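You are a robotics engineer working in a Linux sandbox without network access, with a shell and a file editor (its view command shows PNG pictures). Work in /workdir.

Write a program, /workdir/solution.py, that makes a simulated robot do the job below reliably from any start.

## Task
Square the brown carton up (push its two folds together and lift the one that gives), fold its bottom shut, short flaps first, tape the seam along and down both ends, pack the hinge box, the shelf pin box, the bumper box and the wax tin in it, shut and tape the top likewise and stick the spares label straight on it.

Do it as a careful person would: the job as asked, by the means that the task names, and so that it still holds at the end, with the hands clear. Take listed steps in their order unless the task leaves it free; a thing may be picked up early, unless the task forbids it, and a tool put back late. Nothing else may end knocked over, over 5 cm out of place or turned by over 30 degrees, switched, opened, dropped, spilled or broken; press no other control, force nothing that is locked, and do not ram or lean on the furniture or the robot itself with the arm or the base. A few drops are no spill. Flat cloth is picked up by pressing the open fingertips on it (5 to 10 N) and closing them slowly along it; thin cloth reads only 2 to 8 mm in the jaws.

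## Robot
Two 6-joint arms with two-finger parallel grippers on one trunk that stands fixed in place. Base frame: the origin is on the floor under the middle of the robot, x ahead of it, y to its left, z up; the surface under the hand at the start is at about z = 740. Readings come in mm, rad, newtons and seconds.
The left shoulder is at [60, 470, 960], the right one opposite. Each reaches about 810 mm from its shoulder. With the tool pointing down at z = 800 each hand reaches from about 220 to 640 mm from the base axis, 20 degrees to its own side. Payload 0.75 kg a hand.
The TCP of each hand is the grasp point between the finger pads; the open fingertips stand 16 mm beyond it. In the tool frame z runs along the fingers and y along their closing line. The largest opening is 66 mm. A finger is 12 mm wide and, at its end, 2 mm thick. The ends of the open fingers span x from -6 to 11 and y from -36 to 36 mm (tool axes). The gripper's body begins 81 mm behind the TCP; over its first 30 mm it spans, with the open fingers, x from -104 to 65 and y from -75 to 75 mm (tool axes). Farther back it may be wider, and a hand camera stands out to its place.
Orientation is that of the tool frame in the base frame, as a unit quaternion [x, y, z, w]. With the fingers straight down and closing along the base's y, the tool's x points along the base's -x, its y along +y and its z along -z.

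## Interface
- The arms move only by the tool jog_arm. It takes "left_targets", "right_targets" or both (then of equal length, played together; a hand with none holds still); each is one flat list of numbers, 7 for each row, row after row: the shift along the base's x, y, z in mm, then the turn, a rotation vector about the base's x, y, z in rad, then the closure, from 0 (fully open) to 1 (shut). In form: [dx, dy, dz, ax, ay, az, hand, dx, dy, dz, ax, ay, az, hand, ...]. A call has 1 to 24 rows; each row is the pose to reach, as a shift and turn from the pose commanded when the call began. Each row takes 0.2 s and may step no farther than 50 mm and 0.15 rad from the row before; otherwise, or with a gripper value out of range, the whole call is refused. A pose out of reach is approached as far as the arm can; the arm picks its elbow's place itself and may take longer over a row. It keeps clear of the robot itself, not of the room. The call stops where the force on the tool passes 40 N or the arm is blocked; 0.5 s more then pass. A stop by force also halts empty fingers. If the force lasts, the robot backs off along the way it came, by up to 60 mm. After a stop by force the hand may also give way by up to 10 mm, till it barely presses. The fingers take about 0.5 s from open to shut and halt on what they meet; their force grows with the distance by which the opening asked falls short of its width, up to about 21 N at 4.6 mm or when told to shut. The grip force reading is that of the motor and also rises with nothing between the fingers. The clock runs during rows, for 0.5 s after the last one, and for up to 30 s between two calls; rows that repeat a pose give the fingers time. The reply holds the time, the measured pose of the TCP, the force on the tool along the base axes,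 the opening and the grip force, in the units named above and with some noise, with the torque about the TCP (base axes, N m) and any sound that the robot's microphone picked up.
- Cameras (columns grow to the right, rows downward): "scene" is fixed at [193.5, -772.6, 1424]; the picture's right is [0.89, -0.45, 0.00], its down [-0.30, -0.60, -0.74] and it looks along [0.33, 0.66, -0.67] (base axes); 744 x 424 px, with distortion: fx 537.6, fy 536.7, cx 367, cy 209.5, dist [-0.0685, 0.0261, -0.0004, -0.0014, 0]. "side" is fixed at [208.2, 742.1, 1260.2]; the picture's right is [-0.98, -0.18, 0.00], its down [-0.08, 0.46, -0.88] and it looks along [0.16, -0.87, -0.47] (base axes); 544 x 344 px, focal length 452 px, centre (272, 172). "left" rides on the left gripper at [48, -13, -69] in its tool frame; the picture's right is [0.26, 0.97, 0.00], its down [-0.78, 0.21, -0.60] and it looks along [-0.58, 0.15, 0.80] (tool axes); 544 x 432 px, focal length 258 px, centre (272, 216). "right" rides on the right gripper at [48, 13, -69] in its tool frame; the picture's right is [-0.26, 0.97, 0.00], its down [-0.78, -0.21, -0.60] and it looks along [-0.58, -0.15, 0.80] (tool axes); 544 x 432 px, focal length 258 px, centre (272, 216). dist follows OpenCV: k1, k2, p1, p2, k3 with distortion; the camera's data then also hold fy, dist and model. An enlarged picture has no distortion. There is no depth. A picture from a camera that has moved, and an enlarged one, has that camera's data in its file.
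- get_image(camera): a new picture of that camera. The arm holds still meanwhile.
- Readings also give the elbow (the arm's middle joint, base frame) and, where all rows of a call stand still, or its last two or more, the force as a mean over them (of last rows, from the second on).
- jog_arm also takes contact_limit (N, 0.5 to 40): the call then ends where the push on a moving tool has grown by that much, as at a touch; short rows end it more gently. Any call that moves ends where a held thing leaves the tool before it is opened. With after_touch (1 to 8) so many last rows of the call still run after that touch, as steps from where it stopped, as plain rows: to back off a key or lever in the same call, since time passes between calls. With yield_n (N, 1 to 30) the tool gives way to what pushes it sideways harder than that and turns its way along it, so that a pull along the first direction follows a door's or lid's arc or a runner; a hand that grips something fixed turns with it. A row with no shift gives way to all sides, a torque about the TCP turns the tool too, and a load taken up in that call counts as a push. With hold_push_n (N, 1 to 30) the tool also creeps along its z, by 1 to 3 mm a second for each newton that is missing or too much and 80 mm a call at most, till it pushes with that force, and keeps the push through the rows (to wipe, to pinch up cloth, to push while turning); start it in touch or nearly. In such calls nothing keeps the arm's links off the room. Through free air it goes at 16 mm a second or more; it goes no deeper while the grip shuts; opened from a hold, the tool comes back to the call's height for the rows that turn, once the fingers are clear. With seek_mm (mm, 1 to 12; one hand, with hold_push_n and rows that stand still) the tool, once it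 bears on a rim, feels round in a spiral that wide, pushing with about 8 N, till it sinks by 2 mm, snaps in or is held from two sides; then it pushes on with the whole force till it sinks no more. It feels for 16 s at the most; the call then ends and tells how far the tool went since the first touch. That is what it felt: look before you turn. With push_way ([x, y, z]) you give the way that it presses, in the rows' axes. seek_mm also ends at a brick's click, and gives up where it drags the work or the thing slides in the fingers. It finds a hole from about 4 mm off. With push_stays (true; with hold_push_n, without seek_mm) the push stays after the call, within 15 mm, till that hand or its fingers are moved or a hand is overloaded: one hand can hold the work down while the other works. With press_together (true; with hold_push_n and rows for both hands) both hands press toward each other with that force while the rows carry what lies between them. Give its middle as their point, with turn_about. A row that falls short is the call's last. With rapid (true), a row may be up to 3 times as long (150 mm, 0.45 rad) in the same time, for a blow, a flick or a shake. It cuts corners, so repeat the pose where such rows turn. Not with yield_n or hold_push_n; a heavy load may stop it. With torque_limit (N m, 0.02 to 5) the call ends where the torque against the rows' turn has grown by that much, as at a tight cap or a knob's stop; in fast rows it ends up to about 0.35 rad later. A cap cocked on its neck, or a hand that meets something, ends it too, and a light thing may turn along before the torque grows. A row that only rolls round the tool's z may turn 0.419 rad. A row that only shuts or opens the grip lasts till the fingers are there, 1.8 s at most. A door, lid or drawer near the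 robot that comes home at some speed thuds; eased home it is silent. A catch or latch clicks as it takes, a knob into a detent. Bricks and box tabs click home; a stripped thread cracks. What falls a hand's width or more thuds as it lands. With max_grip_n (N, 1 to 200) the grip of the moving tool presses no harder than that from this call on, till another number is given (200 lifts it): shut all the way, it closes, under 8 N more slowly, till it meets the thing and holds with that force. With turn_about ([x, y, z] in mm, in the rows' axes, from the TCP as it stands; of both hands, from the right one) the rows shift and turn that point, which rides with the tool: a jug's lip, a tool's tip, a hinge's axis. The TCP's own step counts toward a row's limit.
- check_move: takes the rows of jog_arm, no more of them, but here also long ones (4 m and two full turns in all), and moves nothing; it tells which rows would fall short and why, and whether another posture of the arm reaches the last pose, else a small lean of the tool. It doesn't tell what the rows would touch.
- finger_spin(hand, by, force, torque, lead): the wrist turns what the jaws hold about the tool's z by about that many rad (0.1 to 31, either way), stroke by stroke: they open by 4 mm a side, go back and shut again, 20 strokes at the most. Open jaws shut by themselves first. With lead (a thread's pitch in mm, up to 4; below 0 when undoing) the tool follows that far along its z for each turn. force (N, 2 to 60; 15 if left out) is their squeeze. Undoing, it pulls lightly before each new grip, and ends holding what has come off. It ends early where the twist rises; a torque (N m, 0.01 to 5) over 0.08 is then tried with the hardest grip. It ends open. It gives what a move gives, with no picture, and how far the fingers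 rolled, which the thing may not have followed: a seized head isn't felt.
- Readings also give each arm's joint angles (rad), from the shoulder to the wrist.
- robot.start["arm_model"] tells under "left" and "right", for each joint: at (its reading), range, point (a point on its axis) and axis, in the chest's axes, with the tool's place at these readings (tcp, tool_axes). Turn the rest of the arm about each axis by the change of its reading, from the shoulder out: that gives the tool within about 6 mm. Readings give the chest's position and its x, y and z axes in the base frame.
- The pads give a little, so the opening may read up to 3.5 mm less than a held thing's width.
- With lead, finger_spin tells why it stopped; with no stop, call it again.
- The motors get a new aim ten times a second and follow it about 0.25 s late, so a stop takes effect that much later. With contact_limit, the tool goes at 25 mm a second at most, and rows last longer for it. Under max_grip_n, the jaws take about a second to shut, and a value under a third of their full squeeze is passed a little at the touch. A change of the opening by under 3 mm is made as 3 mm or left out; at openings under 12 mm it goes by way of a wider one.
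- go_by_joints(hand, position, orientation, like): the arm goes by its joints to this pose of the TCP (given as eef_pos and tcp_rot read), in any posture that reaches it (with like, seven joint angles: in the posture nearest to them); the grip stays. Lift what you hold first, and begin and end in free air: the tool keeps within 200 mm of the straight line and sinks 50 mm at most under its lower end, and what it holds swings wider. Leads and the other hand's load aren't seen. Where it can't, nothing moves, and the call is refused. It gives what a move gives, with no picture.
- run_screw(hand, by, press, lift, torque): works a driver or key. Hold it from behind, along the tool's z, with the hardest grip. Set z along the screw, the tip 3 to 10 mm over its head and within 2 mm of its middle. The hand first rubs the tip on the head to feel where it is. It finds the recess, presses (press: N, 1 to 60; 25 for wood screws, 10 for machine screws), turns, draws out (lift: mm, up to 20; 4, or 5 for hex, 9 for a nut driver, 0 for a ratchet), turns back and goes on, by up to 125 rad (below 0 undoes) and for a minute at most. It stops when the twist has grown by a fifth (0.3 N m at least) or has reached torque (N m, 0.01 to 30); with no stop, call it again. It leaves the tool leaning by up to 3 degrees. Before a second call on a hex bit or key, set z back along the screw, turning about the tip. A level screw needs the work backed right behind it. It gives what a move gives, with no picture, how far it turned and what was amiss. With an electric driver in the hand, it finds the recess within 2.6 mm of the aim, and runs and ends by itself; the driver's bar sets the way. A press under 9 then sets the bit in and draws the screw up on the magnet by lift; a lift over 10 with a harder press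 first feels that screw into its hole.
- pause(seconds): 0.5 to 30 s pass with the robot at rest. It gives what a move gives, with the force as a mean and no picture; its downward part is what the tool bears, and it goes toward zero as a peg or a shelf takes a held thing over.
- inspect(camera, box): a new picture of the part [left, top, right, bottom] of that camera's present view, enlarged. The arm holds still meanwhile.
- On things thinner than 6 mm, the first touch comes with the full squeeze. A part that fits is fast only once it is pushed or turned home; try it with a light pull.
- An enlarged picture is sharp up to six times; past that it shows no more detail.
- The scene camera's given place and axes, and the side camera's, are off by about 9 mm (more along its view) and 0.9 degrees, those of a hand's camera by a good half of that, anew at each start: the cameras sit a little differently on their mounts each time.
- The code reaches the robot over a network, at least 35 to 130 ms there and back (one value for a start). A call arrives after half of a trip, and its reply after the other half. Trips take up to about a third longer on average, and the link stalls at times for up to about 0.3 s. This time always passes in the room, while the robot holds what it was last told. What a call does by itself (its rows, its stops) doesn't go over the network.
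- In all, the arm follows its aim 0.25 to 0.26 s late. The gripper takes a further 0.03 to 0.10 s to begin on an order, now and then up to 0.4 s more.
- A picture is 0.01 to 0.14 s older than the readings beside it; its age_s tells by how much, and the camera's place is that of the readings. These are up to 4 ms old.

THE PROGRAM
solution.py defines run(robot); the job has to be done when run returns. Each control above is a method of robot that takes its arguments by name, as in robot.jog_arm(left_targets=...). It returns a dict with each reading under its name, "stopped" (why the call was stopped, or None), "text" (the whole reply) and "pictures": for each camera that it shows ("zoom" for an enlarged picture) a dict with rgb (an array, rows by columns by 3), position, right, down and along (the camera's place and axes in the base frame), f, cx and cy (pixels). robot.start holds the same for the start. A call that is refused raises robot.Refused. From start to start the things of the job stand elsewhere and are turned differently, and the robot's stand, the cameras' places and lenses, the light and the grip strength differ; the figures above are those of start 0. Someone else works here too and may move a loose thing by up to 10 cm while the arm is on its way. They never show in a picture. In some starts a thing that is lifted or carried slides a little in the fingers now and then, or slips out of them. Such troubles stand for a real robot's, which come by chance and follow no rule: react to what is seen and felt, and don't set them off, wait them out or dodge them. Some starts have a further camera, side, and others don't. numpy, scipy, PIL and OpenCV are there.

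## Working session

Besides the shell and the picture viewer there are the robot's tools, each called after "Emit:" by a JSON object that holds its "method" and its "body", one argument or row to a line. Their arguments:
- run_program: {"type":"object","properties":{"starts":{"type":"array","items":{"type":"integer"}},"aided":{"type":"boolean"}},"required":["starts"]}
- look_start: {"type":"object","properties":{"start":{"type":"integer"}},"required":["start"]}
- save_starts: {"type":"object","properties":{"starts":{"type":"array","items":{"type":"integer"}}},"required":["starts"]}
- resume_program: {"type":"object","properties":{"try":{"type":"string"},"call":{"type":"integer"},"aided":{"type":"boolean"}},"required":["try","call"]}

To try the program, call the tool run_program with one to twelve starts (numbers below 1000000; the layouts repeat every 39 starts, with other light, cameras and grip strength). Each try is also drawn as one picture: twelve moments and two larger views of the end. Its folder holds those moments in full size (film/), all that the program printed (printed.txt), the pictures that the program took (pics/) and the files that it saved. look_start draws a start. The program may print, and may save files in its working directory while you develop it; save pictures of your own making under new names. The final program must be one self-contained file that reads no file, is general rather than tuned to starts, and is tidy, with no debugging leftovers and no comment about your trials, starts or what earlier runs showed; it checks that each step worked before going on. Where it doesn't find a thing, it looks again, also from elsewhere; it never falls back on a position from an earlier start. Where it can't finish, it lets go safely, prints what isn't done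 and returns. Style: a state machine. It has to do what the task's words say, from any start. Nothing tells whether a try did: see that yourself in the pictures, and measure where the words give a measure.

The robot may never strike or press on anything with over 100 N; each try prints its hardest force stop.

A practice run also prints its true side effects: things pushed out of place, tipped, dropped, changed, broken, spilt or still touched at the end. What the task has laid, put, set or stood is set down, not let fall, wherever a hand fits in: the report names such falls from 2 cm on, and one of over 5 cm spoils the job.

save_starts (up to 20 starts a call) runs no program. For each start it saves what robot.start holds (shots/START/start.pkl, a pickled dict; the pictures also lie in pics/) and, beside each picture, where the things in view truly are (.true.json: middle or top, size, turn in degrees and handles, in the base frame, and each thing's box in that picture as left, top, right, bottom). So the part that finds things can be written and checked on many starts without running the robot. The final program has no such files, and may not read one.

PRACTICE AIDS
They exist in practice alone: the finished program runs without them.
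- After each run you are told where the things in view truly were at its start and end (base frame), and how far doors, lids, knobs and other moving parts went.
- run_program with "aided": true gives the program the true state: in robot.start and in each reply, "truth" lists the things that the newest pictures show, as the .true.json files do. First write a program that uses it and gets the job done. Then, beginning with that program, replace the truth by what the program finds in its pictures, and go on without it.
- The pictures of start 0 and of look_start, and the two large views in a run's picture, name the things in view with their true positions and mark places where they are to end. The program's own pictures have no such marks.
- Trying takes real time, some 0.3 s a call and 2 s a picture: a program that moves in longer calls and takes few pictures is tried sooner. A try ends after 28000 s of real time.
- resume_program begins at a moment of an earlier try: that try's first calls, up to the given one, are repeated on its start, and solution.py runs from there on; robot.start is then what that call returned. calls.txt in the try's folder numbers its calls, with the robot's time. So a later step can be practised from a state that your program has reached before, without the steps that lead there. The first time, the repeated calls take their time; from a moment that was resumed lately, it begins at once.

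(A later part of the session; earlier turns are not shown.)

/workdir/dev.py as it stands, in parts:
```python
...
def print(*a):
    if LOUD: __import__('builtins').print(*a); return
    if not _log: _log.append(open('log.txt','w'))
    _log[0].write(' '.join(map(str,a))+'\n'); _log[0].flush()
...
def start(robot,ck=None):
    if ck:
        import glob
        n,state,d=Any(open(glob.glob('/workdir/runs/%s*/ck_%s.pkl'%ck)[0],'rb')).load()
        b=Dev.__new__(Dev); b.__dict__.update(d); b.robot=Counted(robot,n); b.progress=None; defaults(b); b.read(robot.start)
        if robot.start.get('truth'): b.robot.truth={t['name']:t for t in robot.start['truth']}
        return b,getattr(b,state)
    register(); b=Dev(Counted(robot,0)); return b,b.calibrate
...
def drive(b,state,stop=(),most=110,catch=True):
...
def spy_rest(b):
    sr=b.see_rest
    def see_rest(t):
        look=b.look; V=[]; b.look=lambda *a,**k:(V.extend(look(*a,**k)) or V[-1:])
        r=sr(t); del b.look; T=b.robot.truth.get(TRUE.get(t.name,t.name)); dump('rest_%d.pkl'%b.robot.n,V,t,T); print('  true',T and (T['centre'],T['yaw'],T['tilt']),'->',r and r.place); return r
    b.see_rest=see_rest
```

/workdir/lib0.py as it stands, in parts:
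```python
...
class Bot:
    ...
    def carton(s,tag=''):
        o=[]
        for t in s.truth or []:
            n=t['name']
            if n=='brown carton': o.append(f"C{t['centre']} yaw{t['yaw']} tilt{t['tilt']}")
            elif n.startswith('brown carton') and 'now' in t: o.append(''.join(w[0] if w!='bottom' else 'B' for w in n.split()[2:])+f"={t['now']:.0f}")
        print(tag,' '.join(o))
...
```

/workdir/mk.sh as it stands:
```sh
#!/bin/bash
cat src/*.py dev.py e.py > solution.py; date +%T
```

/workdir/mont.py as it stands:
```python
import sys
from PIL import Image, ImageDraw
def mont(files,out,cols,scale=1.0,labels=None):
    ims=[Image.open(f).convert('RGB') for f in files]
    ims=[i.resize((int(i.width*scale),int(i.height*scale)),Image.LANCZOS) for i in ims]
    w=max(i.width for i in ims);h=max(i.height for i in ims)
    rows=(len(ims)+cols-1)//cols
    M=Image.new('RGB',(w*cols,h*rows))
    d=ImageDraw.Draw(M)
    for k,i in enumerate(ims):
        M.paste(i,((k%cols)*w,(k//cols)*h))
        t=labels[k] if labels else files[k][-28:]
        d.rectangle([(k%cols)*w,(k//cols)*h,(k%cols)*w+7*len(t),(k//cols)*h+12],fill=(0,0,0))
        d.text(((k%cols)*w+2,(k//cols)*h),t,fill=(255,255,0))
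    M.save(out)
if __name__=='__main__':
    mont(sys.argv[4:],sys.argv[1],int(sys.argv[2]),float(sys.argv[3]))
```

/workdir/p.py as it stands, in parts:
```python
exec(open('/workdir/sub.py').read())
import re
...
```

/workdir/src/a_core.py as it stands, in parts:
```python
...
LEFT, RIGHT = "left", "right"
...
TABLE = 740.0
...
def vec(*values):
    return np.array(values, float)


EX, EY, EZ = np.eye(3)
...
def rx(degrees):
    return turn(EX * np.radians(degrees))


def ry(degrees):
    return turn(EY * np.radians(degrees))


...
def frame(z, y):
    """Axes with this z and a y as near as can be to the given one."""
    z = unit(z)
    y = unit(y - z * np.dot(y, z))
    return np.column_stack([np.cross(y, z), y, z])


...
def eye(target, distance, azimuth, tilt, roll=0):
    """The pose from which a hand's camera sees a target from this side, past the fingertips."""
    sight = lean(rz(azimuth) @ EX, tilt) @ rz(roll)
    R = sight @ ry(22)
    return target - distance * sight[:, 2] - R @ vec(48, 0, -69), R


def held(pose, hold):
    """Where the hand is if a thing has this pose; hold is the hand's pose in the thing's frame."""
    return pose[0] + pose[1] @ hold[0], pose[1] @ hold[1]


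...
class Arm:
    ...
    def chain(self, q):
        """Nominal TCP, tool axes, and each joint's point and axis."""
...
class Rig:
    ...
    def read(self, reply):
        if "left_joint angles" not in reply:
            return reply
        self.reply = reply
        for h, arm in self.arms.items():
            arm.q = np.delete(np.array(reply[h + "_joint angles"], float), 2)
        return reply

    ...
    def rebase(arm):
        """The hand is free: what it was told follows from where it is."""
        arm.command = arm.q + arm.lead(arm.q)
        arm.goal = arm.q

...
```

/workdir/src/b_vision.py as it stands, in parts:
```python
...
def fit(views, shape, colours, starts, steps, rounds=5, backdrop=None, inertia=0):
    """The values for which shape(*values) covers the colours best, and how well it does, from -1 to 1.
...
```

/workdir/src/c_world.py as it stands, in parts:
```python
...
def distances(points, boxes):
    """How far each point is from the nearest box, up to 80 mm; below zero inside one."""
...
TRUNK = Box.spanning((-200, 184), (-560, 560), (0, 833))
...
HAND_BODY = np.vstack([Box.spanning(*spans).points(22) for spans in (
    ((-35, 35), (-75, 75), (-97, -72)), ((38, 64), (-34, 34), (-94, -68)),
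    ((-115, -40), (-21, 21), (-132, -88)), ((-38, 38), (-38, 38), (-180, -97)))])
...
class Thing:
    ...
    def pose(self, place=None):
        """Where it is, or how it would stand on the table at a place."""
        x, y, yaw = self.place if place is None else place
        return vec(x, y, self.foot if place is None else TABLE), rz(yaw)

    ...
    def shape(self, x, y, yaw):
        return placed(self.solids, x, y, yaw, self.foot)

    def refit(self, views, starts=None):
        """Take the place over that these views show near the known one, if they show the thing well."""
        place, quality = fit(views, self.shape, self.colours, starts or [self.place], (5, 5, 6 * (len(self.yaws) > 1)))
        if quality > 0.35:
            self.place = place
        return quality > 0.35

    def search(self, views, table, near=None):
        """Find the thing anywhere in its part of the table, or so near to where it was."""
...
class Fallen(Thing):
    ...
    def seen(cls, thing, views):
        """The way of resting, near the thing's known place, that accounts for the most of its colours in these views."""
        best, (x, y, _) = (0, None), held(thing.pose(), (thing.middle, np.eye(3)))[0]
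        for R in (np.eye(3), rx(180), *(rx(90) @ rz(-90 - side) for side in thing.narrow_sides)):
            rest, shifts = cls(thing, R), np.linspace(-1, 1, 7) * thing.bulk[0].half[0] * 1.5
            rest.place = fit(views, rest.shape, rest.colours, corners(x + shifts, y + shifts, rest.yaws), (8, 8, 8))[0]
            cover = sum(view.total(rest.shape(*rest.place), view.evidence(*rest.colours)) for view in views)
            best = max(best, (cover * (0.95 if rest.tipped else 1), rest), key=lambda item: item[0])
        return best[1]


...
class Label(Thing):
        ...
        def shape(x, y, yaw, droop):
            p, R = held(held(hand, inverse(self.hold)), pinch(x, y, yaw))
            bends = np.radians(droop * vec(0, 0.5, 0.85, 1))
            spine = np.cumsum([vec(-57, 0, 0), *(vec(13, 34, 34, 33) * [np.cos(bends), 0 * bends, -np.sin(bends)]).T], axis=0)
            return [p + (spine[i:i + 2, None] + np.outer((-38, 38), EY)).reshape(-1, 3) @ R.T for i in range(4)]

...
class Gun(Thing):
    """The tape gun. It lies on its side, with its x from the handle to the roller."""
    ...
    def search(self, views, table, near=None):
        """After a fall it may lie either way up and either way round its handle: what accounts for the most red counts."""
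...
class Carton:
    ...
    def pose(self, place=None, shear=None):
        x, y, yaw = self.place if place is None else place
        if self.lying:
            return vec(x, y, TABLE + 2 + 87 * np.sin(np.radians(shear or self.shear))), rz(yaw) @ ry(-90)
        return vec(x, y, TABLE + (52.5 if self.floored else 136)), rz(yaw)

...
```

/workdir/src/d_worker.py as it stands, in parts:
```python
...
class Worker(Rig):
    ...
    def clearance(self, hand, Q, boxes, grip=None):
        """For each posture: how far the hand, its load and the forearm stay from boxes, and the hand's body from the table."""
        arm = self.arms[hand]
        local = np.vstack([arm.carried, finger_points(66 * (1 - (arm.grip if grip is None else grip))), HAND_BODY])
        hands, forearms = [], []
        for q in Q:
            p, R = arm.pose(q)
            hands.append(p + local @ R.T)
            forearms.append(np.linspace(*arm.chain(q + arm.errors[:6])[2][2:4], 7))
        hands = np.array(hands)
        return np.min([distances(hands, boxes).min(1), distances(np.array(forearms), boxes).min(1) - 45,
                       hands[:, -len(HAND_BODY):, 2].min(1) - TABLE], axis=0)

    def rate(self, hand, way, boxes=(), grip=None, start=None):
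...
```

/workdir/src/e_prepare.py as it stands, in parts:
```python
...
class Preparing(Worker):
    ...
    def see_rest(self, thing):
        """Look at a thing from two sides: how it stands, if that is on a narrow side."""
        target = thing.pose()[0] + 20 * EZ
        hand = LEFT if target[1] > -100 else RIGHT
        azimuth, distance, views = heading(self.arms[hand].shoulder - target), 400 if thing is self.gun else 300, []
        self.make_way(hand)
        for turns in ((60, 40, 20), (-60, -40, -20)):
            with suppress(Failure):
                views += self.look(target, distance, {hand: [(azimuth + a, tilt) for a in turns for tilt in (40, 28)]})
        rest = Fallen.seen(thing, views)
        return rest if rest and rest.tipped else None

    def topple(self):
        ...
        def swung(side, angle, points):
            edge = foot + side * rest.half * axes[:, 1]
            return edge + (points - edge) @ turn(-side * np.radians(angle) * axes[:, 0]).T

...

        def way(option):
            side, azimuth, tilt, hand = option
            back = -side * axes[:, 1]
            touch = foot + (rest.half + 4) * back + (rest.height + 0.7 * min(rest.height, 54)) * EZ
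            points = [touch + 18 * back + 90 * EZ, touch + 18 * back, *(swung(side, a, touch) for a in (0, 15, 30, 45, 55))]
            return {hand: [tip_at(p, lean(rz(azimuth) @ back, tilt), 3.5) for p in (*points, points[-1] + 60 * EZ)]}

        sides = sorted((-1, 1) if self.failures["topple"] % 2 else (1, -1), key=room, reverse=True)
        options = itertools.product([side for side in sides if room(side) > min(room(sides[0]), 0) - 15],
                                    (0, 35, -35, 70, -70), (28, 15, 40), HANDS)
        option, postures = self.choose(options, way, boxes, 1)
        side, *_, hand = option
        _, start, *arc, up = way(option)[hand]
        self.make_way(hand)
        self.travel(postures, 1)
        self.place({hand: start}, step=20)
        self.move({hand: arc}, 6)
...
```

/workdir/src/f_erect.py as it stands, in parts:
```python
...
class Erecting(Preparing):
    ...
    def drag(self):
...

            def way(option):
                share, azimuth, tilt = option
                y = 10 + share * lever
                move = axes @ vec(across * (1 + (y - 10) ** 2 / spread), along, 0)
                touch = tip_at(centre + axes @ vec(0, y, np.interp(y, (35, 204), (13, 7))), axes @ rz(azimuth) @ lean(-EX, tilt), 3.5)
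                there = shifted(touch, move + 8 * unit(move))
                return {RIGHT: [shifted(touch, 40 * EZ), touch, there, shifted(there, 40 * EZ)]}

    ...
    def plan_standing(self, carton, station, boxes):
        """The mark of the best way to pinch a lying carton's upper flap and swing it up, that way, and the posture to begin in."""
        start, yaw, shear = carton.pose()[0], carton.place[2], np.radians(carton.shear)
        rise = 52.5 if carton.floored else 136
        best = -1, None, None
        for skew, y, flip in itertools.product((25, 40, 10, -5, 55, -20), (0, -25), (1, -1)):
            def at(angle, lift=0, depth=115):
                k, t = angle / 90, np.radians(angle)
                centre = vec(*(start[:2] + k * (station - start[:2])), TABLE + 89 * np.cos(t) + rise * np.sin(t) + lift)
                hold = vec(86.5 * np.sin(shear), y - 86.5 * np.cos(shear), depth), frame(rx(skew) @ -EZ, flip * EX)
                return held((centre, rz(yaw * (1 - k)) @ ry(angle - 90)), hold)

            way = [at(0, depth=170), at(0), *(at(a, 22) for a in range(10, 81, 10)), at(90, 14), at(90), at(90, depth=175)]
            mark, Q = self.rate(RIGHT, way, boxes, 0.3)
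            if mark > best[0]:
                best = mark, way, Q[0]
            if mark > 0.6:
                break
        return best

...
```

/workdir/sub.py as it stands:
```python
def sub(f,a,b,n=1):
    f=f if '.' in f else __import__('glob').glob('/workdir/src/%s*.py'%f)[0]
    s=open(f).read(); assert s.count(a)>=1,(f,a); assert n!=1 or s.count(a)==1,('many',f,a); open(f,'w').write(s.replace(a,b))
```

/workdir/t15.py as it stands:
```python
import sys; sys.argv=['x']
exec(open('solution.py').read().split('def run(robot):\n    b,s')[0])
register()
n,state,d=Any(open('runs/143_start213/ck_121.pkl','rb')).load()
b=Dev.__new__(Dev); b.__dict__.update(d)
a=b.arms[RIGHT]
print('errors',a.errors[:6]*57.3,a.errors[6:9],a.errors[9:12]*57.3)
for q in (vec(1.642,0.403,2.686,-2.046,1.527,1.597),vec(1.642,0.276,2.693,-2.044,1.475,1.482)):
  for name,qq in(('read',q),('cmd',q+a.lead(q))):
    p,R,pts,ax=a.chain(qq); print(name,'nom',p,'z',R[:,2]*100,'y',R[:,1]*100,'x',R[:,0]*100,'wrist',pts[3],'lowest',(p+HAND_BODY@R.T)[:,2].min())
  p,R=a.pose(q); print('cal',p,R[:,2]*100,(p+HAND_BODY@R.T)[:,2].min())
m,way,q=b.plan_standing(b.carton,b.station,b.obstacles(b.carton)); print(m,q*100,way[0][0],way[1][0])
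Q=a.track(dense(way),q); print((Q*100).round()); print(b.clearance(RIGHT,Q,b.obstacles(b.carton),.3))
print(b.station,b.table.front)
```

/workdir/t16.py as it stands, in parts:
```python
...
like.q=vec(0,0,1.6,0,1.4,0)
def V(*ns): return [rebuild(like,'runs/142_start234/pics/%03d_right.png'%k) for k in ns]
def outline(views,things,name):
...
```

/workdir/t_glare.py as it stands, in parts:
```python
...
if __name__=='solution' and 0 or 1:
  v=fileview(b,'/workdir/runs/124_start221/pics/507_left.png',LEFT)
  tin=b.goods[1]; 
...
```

View /workdir/v/a.png

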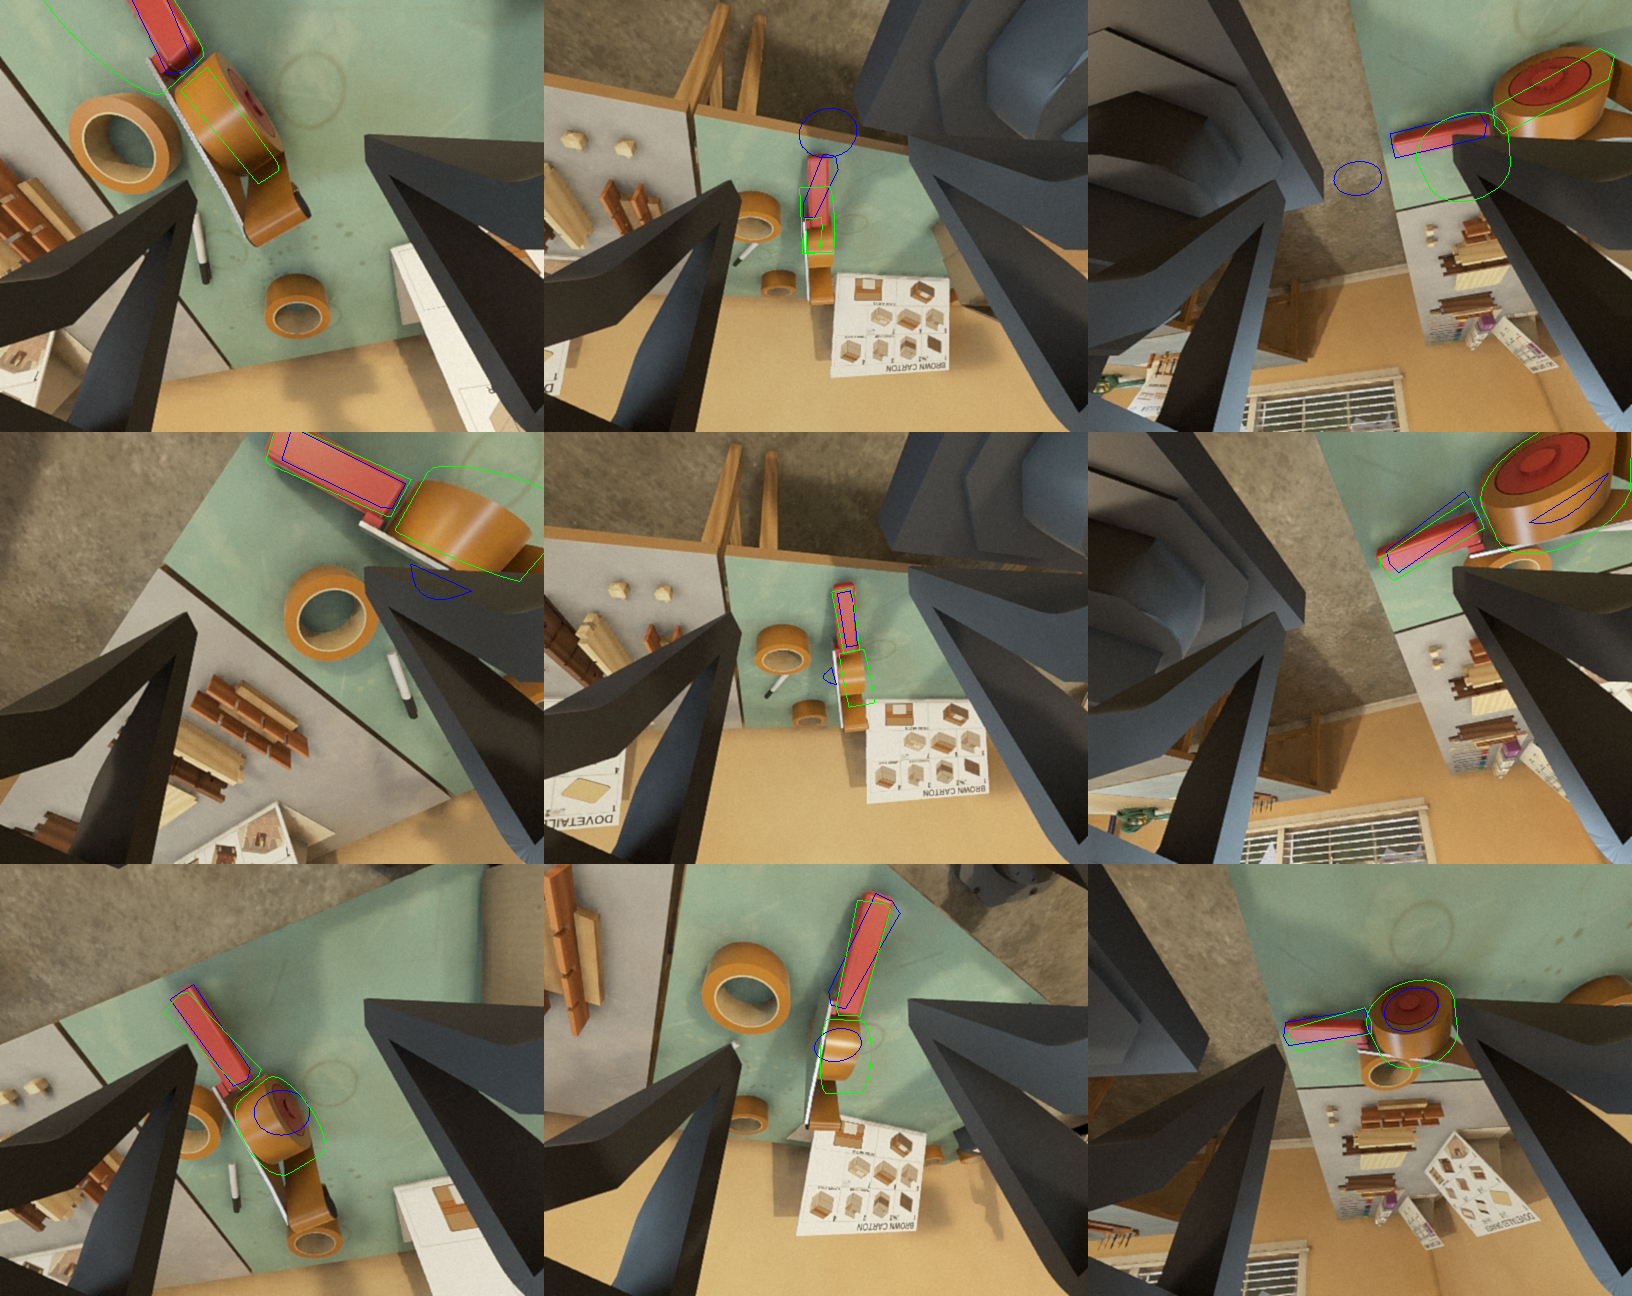

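```bash
cd /workdir && sed -n 196,216p runs/142_start234/calls.txt | tr '\n' ';'; echo; sed -n 163,174p runs/145_start234/calls.txt | tr '\n' ';'; echo; tail -12 runs/145_start234/trace.txt; cat sub.py; python3 - <<'EOF'
exec(open('/workdir/sub.py').read())
sub('d_','''        hands, forearms = [], []
        for q in Q:
            p, R = arm.pose(q)
            hands.append(p + local @ R.T)
            forearms.append(np.linspace(*arm.chain(q + arm.errors[:6])[2][2:4], 7))
        hands = np.array(hands)
        return np.min([distances(hands, boxes).min(1), distances(np.array(forearms), boxes).min(1) - 45,
                       hands[:, -len(HAND_BODY):, 2].min(1) - TABLE], axis=0)
''','''        hands = np.array([p + local @ R.T for p, R in map(arm.pose, Q)])
        nominal = np.array([p + HAND_BODY @ R.T for p, R, *_ in map(arm.chain, Q)])  # the robot guards its trunk by these
        forearms = np.array([np.linspace(*arm.chain(q + arm.errors[:6])[2][2:4], 7) for q in Q])
        return np.min([distances(hands, boxes).min(1), distances(nominal, [TRUNK]).min(1), distances(forearms, boxes).min(1) - 45,
                       hands[:, -len(HAND_BODY):, 2].min(1) - TABLE], axis=0)
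''')
sub('f_','''        for skew, y, flip in itertools.product((25, 40, 10, -5, 55, -20), (0, -25), (1, -1)):
''','''        for skew, bend, y, flip in itertools.product((25, 40, 10, -5, 55, -20), (0, 6), (0, -25), (1, -1)):
''')
sub('f_','''                hold = vec(86.5 * np.sin(shear), y - 86.5 * np.cos(shear), depth), frame(rx(skew) @ -EZ, flip * EX)
''','''                flap = vec(86.5 * np.sin(shear), y - 86.5 * np.cos(shear), 52.5), ry(bend)
                hold = held(flap, ((depth - 52.5) * EZ, frame(rx(skew) @ -EZ, flip * EX)))
''')
sub('c_','''        best, (x, y, _) = (0, None), held(thing.pose(), (thing.middle, np.eye(3)))[0]
''','''        best, (x, y, _) = (0, None), thing.spot()
''')
sub('c_','''np.linspace(-1, 1, 7) * thing.bulk[0].half[0] * 1.5''','''np.linspace(-1, 1, 9) * thing.bulk[0].half[0] * 2''')
sub('c_','''    def refit(self, views, starts=None):
        """Take the place over that these views show near the known one, if they show the thing well."""
        place, quality = fit(views, self.shape,''','''    def spot(self):
        """The middle of its main part, which holds even if it has been taken for lying the other way round."""
        return self.shape(*self.place)[0].mean(0)

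    def refit(self, views, starts=None):
        """Take the place over that these views show near the known one, if they show the thing well."""
        place, quality = fit(views, self.shape,''')
sub('e_','''        target = thing.pose()[0] + 20 * EZ
        hand = LEFT''','''        target = thing.spot()
        hand = LEFT''')
sub('e_','''        return rest if rest and rest.tipped else None
''','''        if rest and rest.tipped:
            return rest
        if thing is self.gun:
            thing.search(views, self.table, near=280)
        return None
''')
sub('e_','''        def way(option):
            side, azimuth, tilt, hand = option
''','''        def strays(side):
            """The gun is to fall toward its home, where the table is known to be free, and rather on its plate."""
            if self.lost is not self.gun or self.gun.home is None:
                return 0
            return np.linalg.norm((swung(side, 90, foot + rest.height * EZ) - self.gun.shape(*self.gun.home)[1].mean(0))[:2]) - 20 * side

        def way(option):
            side, azimuth, tilt, hand = option
''')
sub('e_','''        sides = sorted((-1, 1) if self.failures["topple"] % 2 else (1, -1), key=room, reverse=True)
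''','''        sides = sorted(sorted((1, -1), key=strays)[::-1 if self.failures["topple"] == 2 else 1], key=room, reverse=True)
''')
EOF
sed -n '/^class Good/,/^class Feeder/p' src/c_world.py; ./mk.sh; python3 t15.py | tail -24
```

```text
196 414.2 s get_image;197 417.5 s jog_arm;198 419.3 s jog_arm;199 420.3 s jog_arm;200 425.8 s jog_arm;201 427.0 s jog_arm;202 428.2 s jog_arm;203 433.7 s jog_arm;204 434.9 s jog_arm;205 435.0 s get_image;206 435.1 s get_image;207 439.2 s jog_arm;208 443.4 s jog_arm;209 443.6 s get_image;210 447.1 s jog_arm;211 447.3 s get_image;212 452.3 s jog_arm;213 452.4 s get_image;214 455.7 s jog_arm;215 457.5 s jog_arm;216 462.9 s jog_arm;
163 350.8 s jog_arm;164 351.8 s jog_arm;165 351.9 s get_image;166 353.2 s jog_arm;167 354.2 s jog_arm;168 355.3 s jog_arm;169 357.6 s jog_arm;170 361.2 s jog_arm;171 364.4 s jog_arm;172 365.4 s jog_arm;173 367.2 s jog_arm;
#160 fetch_gun r[433,-553,917] e[0,0,0] F[1,-1,3] o60 c[374, -151, 876] y1.4 bBf=90 fBf=90 lBf=93 lw=92 rBf=92 hinge[371,284,760] y-61 t0
#162 fetch_gun r[431,-554,815] e[0,-1,-2] F[2,1,3] o60 c[374, -151, 876] y1.4 bBf=90 fBf=90 lBf=93 lw=92 rBf=92 red t[474,-529,769] y10 t0
#163 fetch_gun r[430,-552,814] e[-2,1,-2] F[3,-2,-4] o60 c[374, -151, 876] y1.4 bBf=90 fBf=90 lBf=93 lw=92 rBf=92 red t[474,-529,769] y10 t0
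#164 fetch_gun r[433,-552,818] e[2,1,2] F[4,0,-4] o60 c[374, -151, 876] y1.4 bBf=90 fBf=90 lBf=93 lw=92 rBf=92 red t[474,-529,769] y10 t0
#166 fetch_gun r[434,-554,817] e[2,-1,1] F[-4,0,2] o60 c[374, -151, 876] y1.4 bBf=90 fBf=90 lBf=93 lw=92 rBf=92 red t[474,-529,769] y10 t0
#167 fetch_gun r[432,-552,815] e[-1,1,-2] F[3,0,-1] o60 c[374, -151, 876] y1.4 bBf=90 fBf=90 lBf=93 lw=92 rBf=92 red t[474,-529,769] y10 t0
#168 fetch_gun r[431,-556,802] e[-1,-2,1] F[-2,1,1] o60 c[374, -151, 876] y1.4 bBf=90 fBf=90 lBf=93 lw=92 rBf=92 red t[474,-529,769] y10 t0
#169 fetch_gun r[434,-552,767] e[2,1,1] F[0,0,2] o60 c[374, -151, 876] y1.4 bBf=90 fBf=90 lBf=93 lw=92 rBf=92 red t[474,-529,769] y10 t0
#170 fetch_gun r[434,-552,766] F[-2,0,4] o22 c[374, -151, 876] y1.4 bBf=90 fBf=90 lBf=93 lw=92 rBf=92 red t[474,-528,769] y10 t0
#171 fetch_gun r[511,-539,910] e[-3,-1,-3] F[-5,1,-4] o22 c[374, -151, 876] y1.4 bBf=90 fBf=90 lBf=93 lw=92 rBf=92 red t[543,-518,871] y10 t50
#172 fetch_gun r[512,-539,910] F[-6,2,-4] o22 c[374, -151, 876] y1.4 bBf=90 fBf=90 lBf=93 lw=92 rBf=92 red t[544,-518,871] y10 t50
#173 fetch_gun r[515,-536,969] e[1,2,-4] F[1,0,-7] o22 c[374, -151, 876] y1.4 bBf=90 fBf=90 lBf=93 lw=92 rBf=92 red t[547,-514,931] y11 t49
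def sub(f,a,b,n=1):
    f=f if '.' in f else __import__('glob').glob('/workdir/src/%s*.py'%f)[0]
    s=open(f).read(); assert s.count(a)>=1,(f,a); assert n!=1 or s.count(a)==1,('many',f,a); open(f,'w').write(s.replace(a,b))
class Good(Thing):
    """One of the things to pack; its long side is its x."""

    def __init__(self, name, colour, length, width, height, is_round=False):
        self.size, self.is_round = vec(length, width, height), is_round
        box = Box(EZ * height / 2, np.eye(3), self.size / 2 - vec(2, 2, 0) * is_round)
        solid = drum(0, 0, width / 2, (0, height)) if is_round else box.points()
        super().__init__(name, [solid], ((colour,), ("white",)), [box], [0] if is_round else range(0, 180, 15),
                         ((180, 720), (-330, 600)))
        self.whole, self.middle, self.narrow_sides = (self.solids, self.colours), box.centre, (90,) if is_round else (90, 0)


class Feeder(Thing):
03:26:39
read nom [ 216.3 -174.6  933.5] z [85.1 52.5 -1.6] y [ -4.8   4.6 -99.8] x [ 52.3 -85.   -6.5] wrist [  46.4 -279.5  936.8] lowest 857.5729997489134
cmd nom [ 217.7 -172.6  941.8] z [85.5 51.9  0.4] y [ -4.1   7.7 -99.6] x [ 51.7 -85.2  -8.7] wrist [  47.  -276.2  941. ] lowest 863.6418060156168
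cal [ 233.  -194.5  941.6] [89.8 44.  -0.3] 866.7286395428222
0.9142345759693171 [ 163.5   24.8  270.8 -203.9  137.7  151.1] [ 233.4 -198.   927.7] [ 288.1 -196.8  921.9]
[[ 163.   25.  271. -204.  138.  151.]
 [ 149.   26.  270. -219.  136.  153.]
 [ 135.   28.  268. -233.  134.  155.]
 [ 131.    5.  266. -228.  110.  138.]
 [ 127.  -14.  261. -216.   87.  117.]
 [ 123.  -22.  254. -202.   71.   99.]
 [ 117.  -28.  246. -180.   58.   76.]
 [ 106.  -31.  228. -119.   44.   15.]
 [  95.  -27.  209.  -58.   50.  -43.]
 [  84.  -18.  191.  -20.   66.  -75.]
 [  75.   -6.  173.    1.   84.  -90.]
 [  68.    7.  157.   16.  102.  -97.]
 [  62.   22.  142.   26.  117.  -99.]
 [  59.   30.  136.   31.  123. -100.]
 [  57.   38.  130.   36.  129. -100.]
 [  57.   39.  133.   36.  125. -102.]
 [  57.   39.  124.   35.  134.  -98.]
 [  57.   40.  112.   35.  144.  -94.]]
[16.7 15.3 16.1 35.  35.  35.  35.  35.  35.  35.  35.  35.  35.  35.  35.  35.  35.  35. ]
[ 350. -150.] 217.0
```

```bash
cd /workdir && cat > e.py <<'EOF'
def run(robot):
    if robot.start['right_opening']>60:
        b,s=start(robot,('143_start213',121))
        drive(b,s,stop=('fold_long',),most=8)
    else:
        b,s=start(robot,('145_start234',158))
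        for a in b.arms.values(): b.rebase(a)
        g=b.gun; g.home=vec(480,-530,10); g.place,g.hold=None,Gun.HOLD; b.arms[RIGHT].grip=1; b.robot.n=179
        b.carton.place=vec(374,-157,-1); spy_rest(b)
        drive(b,b.recover,stop=('lay_tape',),most=24)
    print('END failures',dict(+b.failures))
EOF
./mk.sh
```

```text
03:27:12
```

Emit:
{"method": "resume_program", "body": {
  "try": "143_start213",
  "call": 121,
  "aided": true
}}

```text
start 213: the program ran to its end; ended at 332 s after 41 calls; force stops 0; side effects: none; picture: runs/146_start213/film.png
truly, at the start (base frame, mm): brown carton middle [410.0, -148.0, 742.0], turned -90.0 degrees; hinge box middle [320.0, 52.0, 760.0], turned -1.0 degrees; brown carton inside top [365.0, -148.0, 828.0], turned -90.0 degrees; shelf pin box middle [449.0, 139.0, 755.0], turned 91.0 degrees; bumper box middle [396.0, 238.0, 752.0], turned 52.0 degrees; wax tin middle [421.0, 31.0, 757.0], turned -32.0 degrees; spares label middle [555.0, 92.0, 815.0], turned -90.0 degrees; brown carton back wall middle [410.0, -318.0, 752.0], turned to 178.0 degrees (shut 90.0, open 0.0); brown carton back top flap middle [504.0, -318.0, 752.0], turned to 0.0 degrees (shut 90.0, open 0.0); brown carton right wall middle [410.0, -353.0, 745.0], turned to 2.0 degrees (shut 90.0, open 0.0); brown carton back bottom flap middle [316.0, -318.0, 752.0], turned to 0.0 degrees (shut 90.0, open 0.0); brown carton right top flap middle [500.0, -353.0, 745.0], turned to -0.0 degrees (shut 90.0, open 0.0); brown carton right bottom flap middle [320.0, -353.0, 745.0], turned to -0.0 degrees (shut 90.0, open 0.0); brown carton left wall middle [410.0, -113.0, 749.0], turned to 2.0 degrees (shut 90.0, open 0.0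); brown carton front top flap middle [504.0, -148.0, 742.0], turned to 0.0 degrees (shut 90.0, open 0.0); brown carton front bottom flap middle [316.0, -148.0, 742.0], turned to 0.0 degrees (shut 90.0, open 0.0)
truly, at the end (base frame, mm): brown carton middle [262.0, -147.0, 876.0], turned -90.0 degrees; hinge box middle [287.0, 139.0, 760.0], turned 0.0 degrees; brown carton inside top [349.0, -147.0, 921.0], turned -90.0 degrees; bumper box middle [396.0, 238.0, 752.0], turned 52.0 degrees; wax tin middle [475.0, 229.0, 757.0], turned -32.0 degrees; spares label middle [555.0, 92.0, 815.0], turned -90.0 degrees; brown carton left bottom flap middle [349.0, -69.0, 921.0], turned to 93.2 degrees (shut 90.0, open 0.0); brown carton right bottom flap middle [350.0, -227.0, 921.0], turned to 93.2 degrees (shut 90.0, open 0.0); brown carton front bottom flap middle [263.0, -147.0, 970.0], turned to 0.4 degrees (shut 90.0, open 0.0); brown carton left wall middle [349.0, -26.0, 876.0], turned to 89.3 degrees (shut 90.0, open 0.0); brown carton right wall middle [350.0, -270.0, 876.0], turned to 89.3 degrees (shut 90.0, open 0.0); brown carton back bottom flap middle [437.0, -149.0, 970.0], turned to -1.4 degrees (shut 90.0, open 0.0); brown carton back wall middle [436.0, -149.0, 876.0], turned to 90.7 degrees (shut 90.0, open 0.0); brown carton left top flap middle [349.0, -26.0, 787.0], turned to 0.0 degrees (shut 90.0, open 0.0); brown carton right top flap middle [349.0, -270.0, 787.0], turned to -0.0 degrees (shut 90.0, open 0.0); brown carton front top flap middle [263.0, -147.0, 783.0], turned to 1.5 degrees (shut 90.0, open 0.0)
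truly, parts that move: brown carton back wall turns from 90 (shut) to 0 (open) degrees: 178 at the start, 86.7 to 178 on the way, 90.7 at the end; brown carton back top flap turns from 90 (shut) to 0 (open) degrees: 0 at the start, 0 to 0.2 on the way, 0.1 at the end; brown carton right wall turns from 90 (shut) to 0 (open) degrees: 2 at the start, 2 to 93.3 on the way, 89.3 at the end; brown carton back bottom flap turns from 90 (shut) to 0 (open) degrees: 0 at the start, -2.7 to 0.4 on the way, -1.4 at the end; brown carton right top flap turns from 90 (shut) to 0 (open) degrees: -0 at the start, -0 to -0 on the way, -0 at the end; brown carton right bottom flap turns from 90 (shut) to 0 (open) degrees: -0 at the start, -0 to 152.8 on the way, 93.2 at the end; brown carton left wall turns from 90 (shut) to 0 (open) degrees: 2 at the start, 2 to 93.3 on the way, 89.3 at the end; brown carton front top flap turns from 90 (shut) to 0 (open) degrees: 0 at the start, 0 to 1.5 on the way, 1.5 at the end
```

Emit:
{"method": "resume_program", "body": {
  "try": "142_start234",
  "call": 179,
  "aided": true
}}

```text
start 234: the program ran to its end; ended at 577 s after 95 calls; force stops 0; side effects: spares back bottom is still touched; spares front bottom is still touched; spares gun is still touched; picture: runs/147_start234/film.png
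truly, at the start (base frame, mm): brown carton middle [460.0, -98.0, 742.0], turned -90.0 degrees; hinge box middle [367.0, 90.0, 760.0], turned -70.0 degrees; brown carton inside top [415.0, -98.0, 828.0], turned -90.0 degrees; shelf pin box middle [328.0, 222.0, 755.0], turned 138.0 degrees; bumper box middle [453.0, 215.0, 752.0], turned 140.0 degrees; wax tin middle [465.0, 92.0, 757.0], turned -99.0 degrees; spares label middle [605.0, 142.0, 815.0], turned -90.0 degrees; brown carton left bottom flap middle [370.0, -63.0, 749.0], turned to 0.0 degrees (shut 90.0, open 0.0); label feeder middle [631.0, 142.0, 777.0], turned -90.0 degrees; brown carton left wall middle [460.0, -63.0, 749.0], turned to 2.0 degrees (shut 90.0, open 0.0); brown carton front bottom flap middle [366.0, -98.0, 742.0], turned to 0.0 degrees (shut 90.0, open 0.0); brown carton left top flap middle [550.0, -63.0, 749.0], turned to 0.0 degrees (shut 90.0, open 0.0); brown carton front top flap middle [554.0, -98.0, 742.0], turned to 0.0 degrees (shut 90.0, open 0.0); brown carton back bottom flap middle [366.0, -268.0, 752.0], turned to 0.0 degrees (shut 90.0, open 0.0); brown carton right bottom flap middle [370.0, -303.0, 745.0], turned to -0.0 degrees (shut 90.0, open 0.0); brown carton back wall middle [460.0, -268.0, 752.0], turned to 178.0 degrees (shut 90.0, open 0.0)
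truly, at the end (base frame, mm): brown carton middle [291.0, -152.0, 876.0], turned -90.0 degrees; hinge box middle [372.0, 285.0, 760.0], turned -61.0 degrees; brown carton inside top [378.0, -152.0, 921.0], turned -90.0 degrees; shelf pin box middle [328.0, 222.0, 755.0], turned 138.0 degrees; bumper box middle [453.0, 215.0, 752.0], turned 140.0 degrees; wax tin middle [519.0, 271.0, 757.0], turned -100.0 degrees; spares label middle [605.0, 142.0, 815.0], turned -90.0 degrees; brown carton left bottom flap middle [378.0, -74.0, 922.0], turned to 91.1 degrees (shut 90.0, open 0.0); brown carton front bottom flap middle [334.0, -152.0, 927.0], turned to 90.3 degrees (shut 90.0, open 0.0); brown carton back bottom flap middle [422.0, -154.0, 927.0], turned to 89.9 degrees (shut 90.0, open 0.0); red tape gun middle [546.0, -523.0, 931.0], turned 10.0 degrees; brown carton left wall middle [379.0, -31.0, 876.0], turned to 89.4 degrees (shut 90.0, open 0.0); brown carton back wall middle [465.0, -154.0, 876.0], turned to 90.6 degrees (shut 90.0, open 0.0); brown carton right bottom flap middle [378.0, -231.0, 922.0], turned to 91.1 degrees (shut 90.0, open 0.0); brown carton left top flap middle [379.0, -31.0, 787.0], turned to 0.0 degrees (shut 90.0, open 0.0); brown carton front top flap middle [292.0, -152.0, 783.0], turned to 0.6 degrees (shut 90.0, open 0.0)
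truly, parts that move: brown carton left bottom flap turns from 90 (shut) to 0 (open) degrees: 0 at the start, 0 to 150.5 on the way, 91.1 at the end; brown carton left wall turns from 90 (shut) to 0 (open) degrees: 2 at the start, 2 to 135 on the way, 89.4 at the end; brown carton front bottom flap turns from 90 (shut) to 0 (open) degrees: 0 at the start, 0 to 90.3 on the way, 90.3 at the end; brown carton left top flap turns from 90 (shut) to 0 (open) degrees: 0 at the start, 0 to 0 on the way, 0 at the end; brown carton front top flap turns from 90 (shut) to 0 (open) degrees: 0 at the start, 0 to 1.5 on the way, 0.6 at the end; brown carton back bottom flap turns from 90 (shut) to 0 (open) degrees: 0 at the start, 0 to 90.3 on the way, 89.9 at the end; brown carton right bottom flap turns from 90 (shut) to 0 (open) degrees: -0 at the start, -0 to 150.4 on the way, 91.1 at the end; brown carton back wall turns from 90 (shut) to 0 (open) degrees: 178 at the start, 45 to 178 on the way, 90.6 at the end
```

```bash
cd /workdir && cut -c1-200 runs/146_start213/log.txt; cut -c1-200 runs/147_start234/log.txt
```

```text
== #121 t=0 cpu 0 stand
== #148 t=299 cpu 1 assess
  #151 seen [ 348.  -146.5   -0.2] sh 90 [0. 0.] [0. 0.] 0 | true c[350, -149, 876] y0.2 lw=89
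== #151 t=302 cpu 2 fold_short
== #159 t=330 cpu 2 assess
  #162 seen [ 347.  -145.5   -0.2] sh 90 [90. 90.] [-0. -0.] 0 | true c[350, -148, 876] y0.2 lBf=93 lw=89 rBf=93
== #162 t=332 cpu 2 fold_long
END failures {}
== #179 t=0 cpu 1 recover
== #187 t=394 cpu 1 seek
  #190 seen [ 377.5 -154.     0. ] sh 92 [90. 90.] [52. 52.] 0 | true c[374, -156, 876] y-0.7 bBf=53 fBf=53 lBf=91 lw=92 rBf=91
  true ([436.0, -569.0, 789.0], 16.0, 90) -> [ 481.4 -555.1  197. ]
== #197 t=414 cpu 4 topple
== #202 t=432 cpu 5 seek
  #205 seen [ 377.5 -150.5    0. ] sh 92 [90. 90.] [52. 52.] 0 | true c[374, -154, 876] y-0.2 bBf=53 fBf=53 lBf=91 lw=92 rBf=91
  true ([369.0, -432.0, 767.0], 54.0, 176) -> None
== #212 t=453 cpu 9 assess
== #212 t=453 cpu 9 fetch_gun
  #214 confirm True tape [340, -413, 56] err [-29.  19.] 2
  #218 confirm True tape [341, -411, 56] err [-28.1  20.9] 2
== #226 t=481 cpu 10 return_gun
  #234 confirm True tape [476, -534, 10] err [5.2 2.9] 1
== #234 t=500 cpu 10 assess
  #238 seen [ 375.  -111.5    7. ] sh 91 [90. 90.] [52. 52.] 0 | true c[372, -115, 876] y6.4 bBf=53 fBf=53 lBf=91 lw=92 rBf=91
== #238 t=509 cpu 11 shift
== #244 t=523 cpu 11 assess
  #247 seen [ 382.  -149.     0.2] sh 90 [90. 90.] [52. 52.] 0 | true c[378, -153, 876] y-0.2 bBf=53 fBf=53 lBf=91 lw=89 rBf=91
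== #247 t=528 cpu 12 fold_long
== #259 t=549 cpu 12 check_seam
   taped .............##...
  #261 seen [ 382. -147.    0.] sh 90 [90. 90.] [90. 90.] 0 | true c[378, -153, 876] y-0.2 bBf=90 fBf=90 lBf=91 lw=89 rBf=91
== #261 t=551 cpu 12 fetch_gun
  #264 confirm True tape [477, -533, 10] err [6.2 3.6] 1
  #266 confirm True tape [478, -534, 10] err [6.8 3.2] 1
== #274 t=577 cpu 13 lay_tape
END failures {}
```

View /workdir/runs/147_start234/film.png

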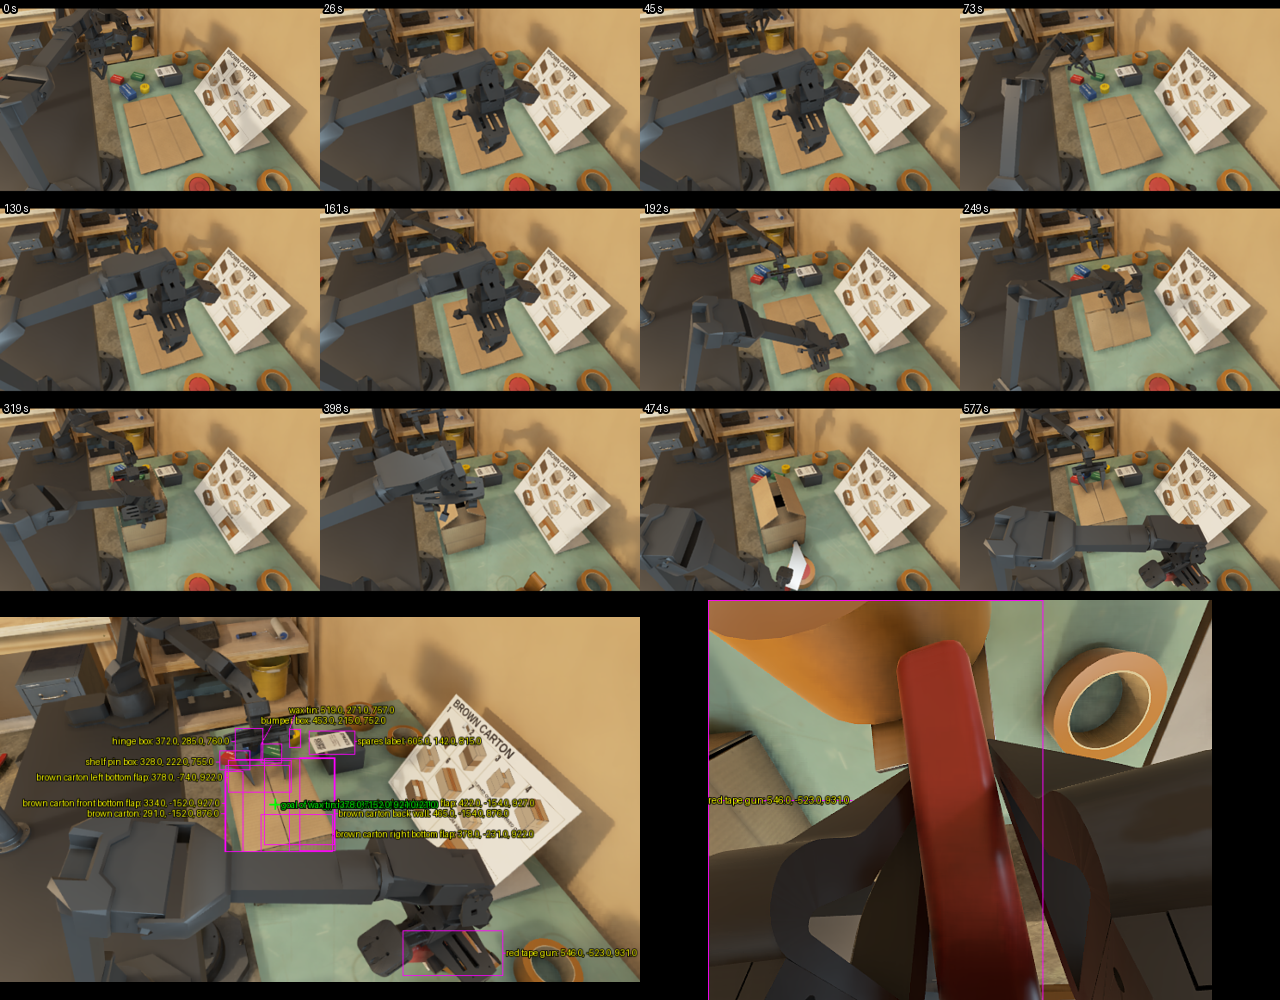

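```bash
cd /workdir && cat src/i_pack.py; ls runs/142_start214/pics/*.png | sed 's/.*\///;s/_right.png/r/;s/_left.png/l/' | tr '\n' ' '
```

```text
# --------------------------------------------------------------------- packing

class Packing(Taping):
    """The states that pack the goods. They are stacked under the seam, clear of the short flaps as these are bent in."""

    STACK = ((15, 0), (50, 40), (-23, 40), (-20, 70))  # for each good: its x in the carton, and its height over the floor

    def slot(self, good, twist):
        """A good's pose in the stack."""
        x, z = self.STACK[self.goods.index(good)]
        return held(self.carton.pose(), (vec(x, 0, z - 48.8), rz(twist)))

    def descent(self, good, hold, twist):
        """The hand's way from over the mouth down to a good's slot."""
        p, R = self.slot(good, twist)
        return [held((vec(*p[:2], TABLE + 208), R), hold), held((p, R), hold)]

    def ascent(self, good, hold, place=None):
        """The hand's way up with a good, at last leaning toward its shoulder."""
        p, R = held(good.pose(place), hold)
        tilt = turn(0.35 * np.cross(EZ, unit((self.arms[RIGHT].shoulder - p) * (1, 1, 0))))
        return [(p, R), (p + 95 * EZ, R), (p + 220 * EZ, tilt @ R)]

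    def entries(self, good):
        """The holds and twists with which the right hand finds room in the carton, and their marks."""
        found, boxes = [], self.obstacles(good)
        for hold in self.holds(good):
            twist = heading(hold[1][:, 1] * (1, -1, 1)) + 90
            if abs(hold[1][2, 1]) < 0.05:
                found += [(self.rate(RIGHT, self.descent(good, hold, t), boxes, closure(good.size[1] + 10))[0], hold, t)
                          for t in (twist, twist + 180)]
        best = max(mark for mark, *_ in found)
        return [entry for entry in found if entry[0] > max(0, min(0.6, best - 0.2))]

    def plan_packing(self, good, entries, place, *without):
        """The mark of the best way to pack a good from a place, its hold and twist, and the posture to begin in."""
        best, boxes = (-1, None, None, None), self.obstacles(good, *without)
        for _, hold, twist in entries:
            way = [*self.approach(good, hold, place), *self.ascent(good, hold, place), self.descent(good, hold, twist)[0]]
            mark, Q = self.rate(RIGHT, way, boxes, 0)
            if mark > best[0]:
                best = mark, hold, twist, Q[0]
            if mark > 0.8:
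                break
        return best

    def relay(self):
        """With the left hand, bring the next good to where the right one can take it."""
        good = self.unpacked()[0]
        entries, wall = self.entries(good), self.carton.point(0, 124, 0)[1]

        def handovers(*without):
            places, rated = self.free_places(good, np.arange(240, 440, 25), wall + vec(85, 100, 115),
                                             [good.place[2]] if good.is_round else range(0, 360, 30), without=without), []
            for place in sorted(places, key=lambda place: np.linalg.norm(place[:2] - (280, wall)) + abs(wrap(place[2], 180)) / 2):
                rated.append((self.plan_packing(good, entries, place, *without)[0], place))
                if sum(mark > 0.7 for mark, _ in rated) >= 8:
                    break
            return [place for mark, place in sorted(rated, key=lambda item: -min(item[0], 0.7)) if mark > 0.2][:20]

        if self.transfer(LEFT, good, handovers()):
            return self.pack
        if self.make_room(good, handovers(*self.unpacked()), [Box.spanning((0, 700), (-500, wall + 45), (TABLE, TABLE + 100))]):
            return self.relay
        return self.nudge(good)

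    def pack(self):
        """Set the next good on the stack."""
        good = self.unpacked()[0]
        mark, hold, twist, posture = self.plan_packing(good, self.entries(good), good.place)
        if mark < 0.05:
            return self.relay
        self.make_way(RIGHT)
        self.travel({RIGHT: posture}, 0)
        if not self.confirm(good, self.view(RIGHT)):
            return self.pack
        self.take(RIGHT, good, hold)
        self.carry([*self.ascent(good, hold, self.carrying[3])[1:], self.descent(good, hold, twist)[0]], 25)
        over, down = self.descent(good, hold, twist)
        self.place({RIGHT: over}, 3)
        self.carry([shifted(down, 10 * EZ)], 20, contact_limit=14)
        self.place({RIGHT: shifted(down, 8 * EZ)}, tries=1)
        self.carry([shifted(down, -EZ)], 4, free=False)
        p, R = self.slot(good, twist)
        good.foot = p[2]
        self.let_go((*p[:2], heading(R[:, 0])), [shifted(down, 45 * EZ), over])
        if not good.refit(self.look(p, 330, {RIGHT: itertools.product((-120, -90, -150), (15, 22))})):
            self.lost = good
            raise Failure(f"the {good.name} is not on the stack")
        self.stow(good)
        return self.assess

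    def stow(self, good):
        """Count a good as packed. From then on it goes where the carton goes."""
        self.packed.append(good)
        if not self.unpacked():
            self.things = [thing for thing in self.things if thing not in self.goods]
000l 000r 000_scene.png 000_side.png 004l 006l 009l 013l 016l 018l 021l 023l 026l 030l 034r 038r 040r 043r 045r 048r 050r 053r 055r 059r 063l 067l 081l 084l 086l 093l 098l 111l 115l 116r 125l 126r 134l 135r 151l 152r 168l 169r 183l 184r 193l 194r 208r 211r 213r 223r 227r 235r 259r 261r 267r 272l 273r 279l 280r 289l 290r 297l 298r 304r 307r 309r 318r 321r 329r 341r 343r 348r 354l 355r 371l 372r 387l 388r 396l 397r 400l 403l 415l 418r 421r 437r 439l 440r 444l 446l 458l 461r 464r 480r 482l 483r 486r 489r 500l 501r 504r 507r 516l 517r 520r 525r 534l 535r 538r 542r 550l 551r 555r 559r 575r 577l 578r 583l 585l 598l 601r 605r 621r 623l 624r 633l 634r 649r 652r 656r 664r 668r 676r 691r 693r 698r 703l 704r 711l 712r 720l 721r 729l 730r 735r 738r 742r 752r 757r 765r 780r 782r 787r 792l 793r 798l 812r 839r 
```

```bash
cd /workdir && P=runs/142_start214/pics; python3 mont.py v/a.png 4 0.7 $P/483_right.png $P/486_right.png $P/489_right.png $P/501_right.png $P/504_right.png $P/507_right.png $P/520_right.png $P/525_right.png $P/538_right.png $P/542_right.png $P/555_right.png $P/559_right.png; grep -n "get_image" runs/142_start214/calls.txt | awk -F'[ :]' '{printf "%s ",$2}' | tr ' ' '\n' | awk '$1>425 && $1<530' | tr '\n' ' '; sed -n 448,500p runs/142_start214/calls.txt | awk '{printf "%s %s %s;",$1,$2,substr($4,1,3)}'
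```

```text
433 435 436 439 442 452 453 456 459 468 469 472 476 485 486 489 493 501 502 505 509 525 527 528 448 873.6 jog;449 879.0 jog;450 879.7 jog;451 882.9 jog;452 883.0 get;453 883.1 get;454 887.2 jog;455 891.9 jog;456 891.9 get;457 893.5 jog;458 894.6 jog;459 894.7 get;460 895.9 jog;461 896.8 jog;462 897.8 jog;463 899.0 jog;464 900.0 jog;465 902.4 jog;466 907.2 jog;467 910.4 jog;468 910.5 get;469 910.6 get;470 914.7 jog;471 919.3 jog;472 919.4 get;473 920.9 jog;474 921.9 jog;475 922.9 jog;476 923.0 get;477 924.1 jog;478 925.1 jog;479 926.1 jog;480 928.8 jog;481 929.8 jog;482 932.1 jog;483 937.0 jog;484 940.1 jog;485 940.2 get;486 940.3 get;487 944.5 jog;488 949.1 jog;489 949.2 get;490 950.8 jog;491 951.8 jog;492 952.7 jog;493 952.8 get;494 954.0 jog;495 955.0 jog;496 957.2 jog;497 958.2 jog;498 960.5 jog;499 965.3 jog;500 968.8 jog;
```

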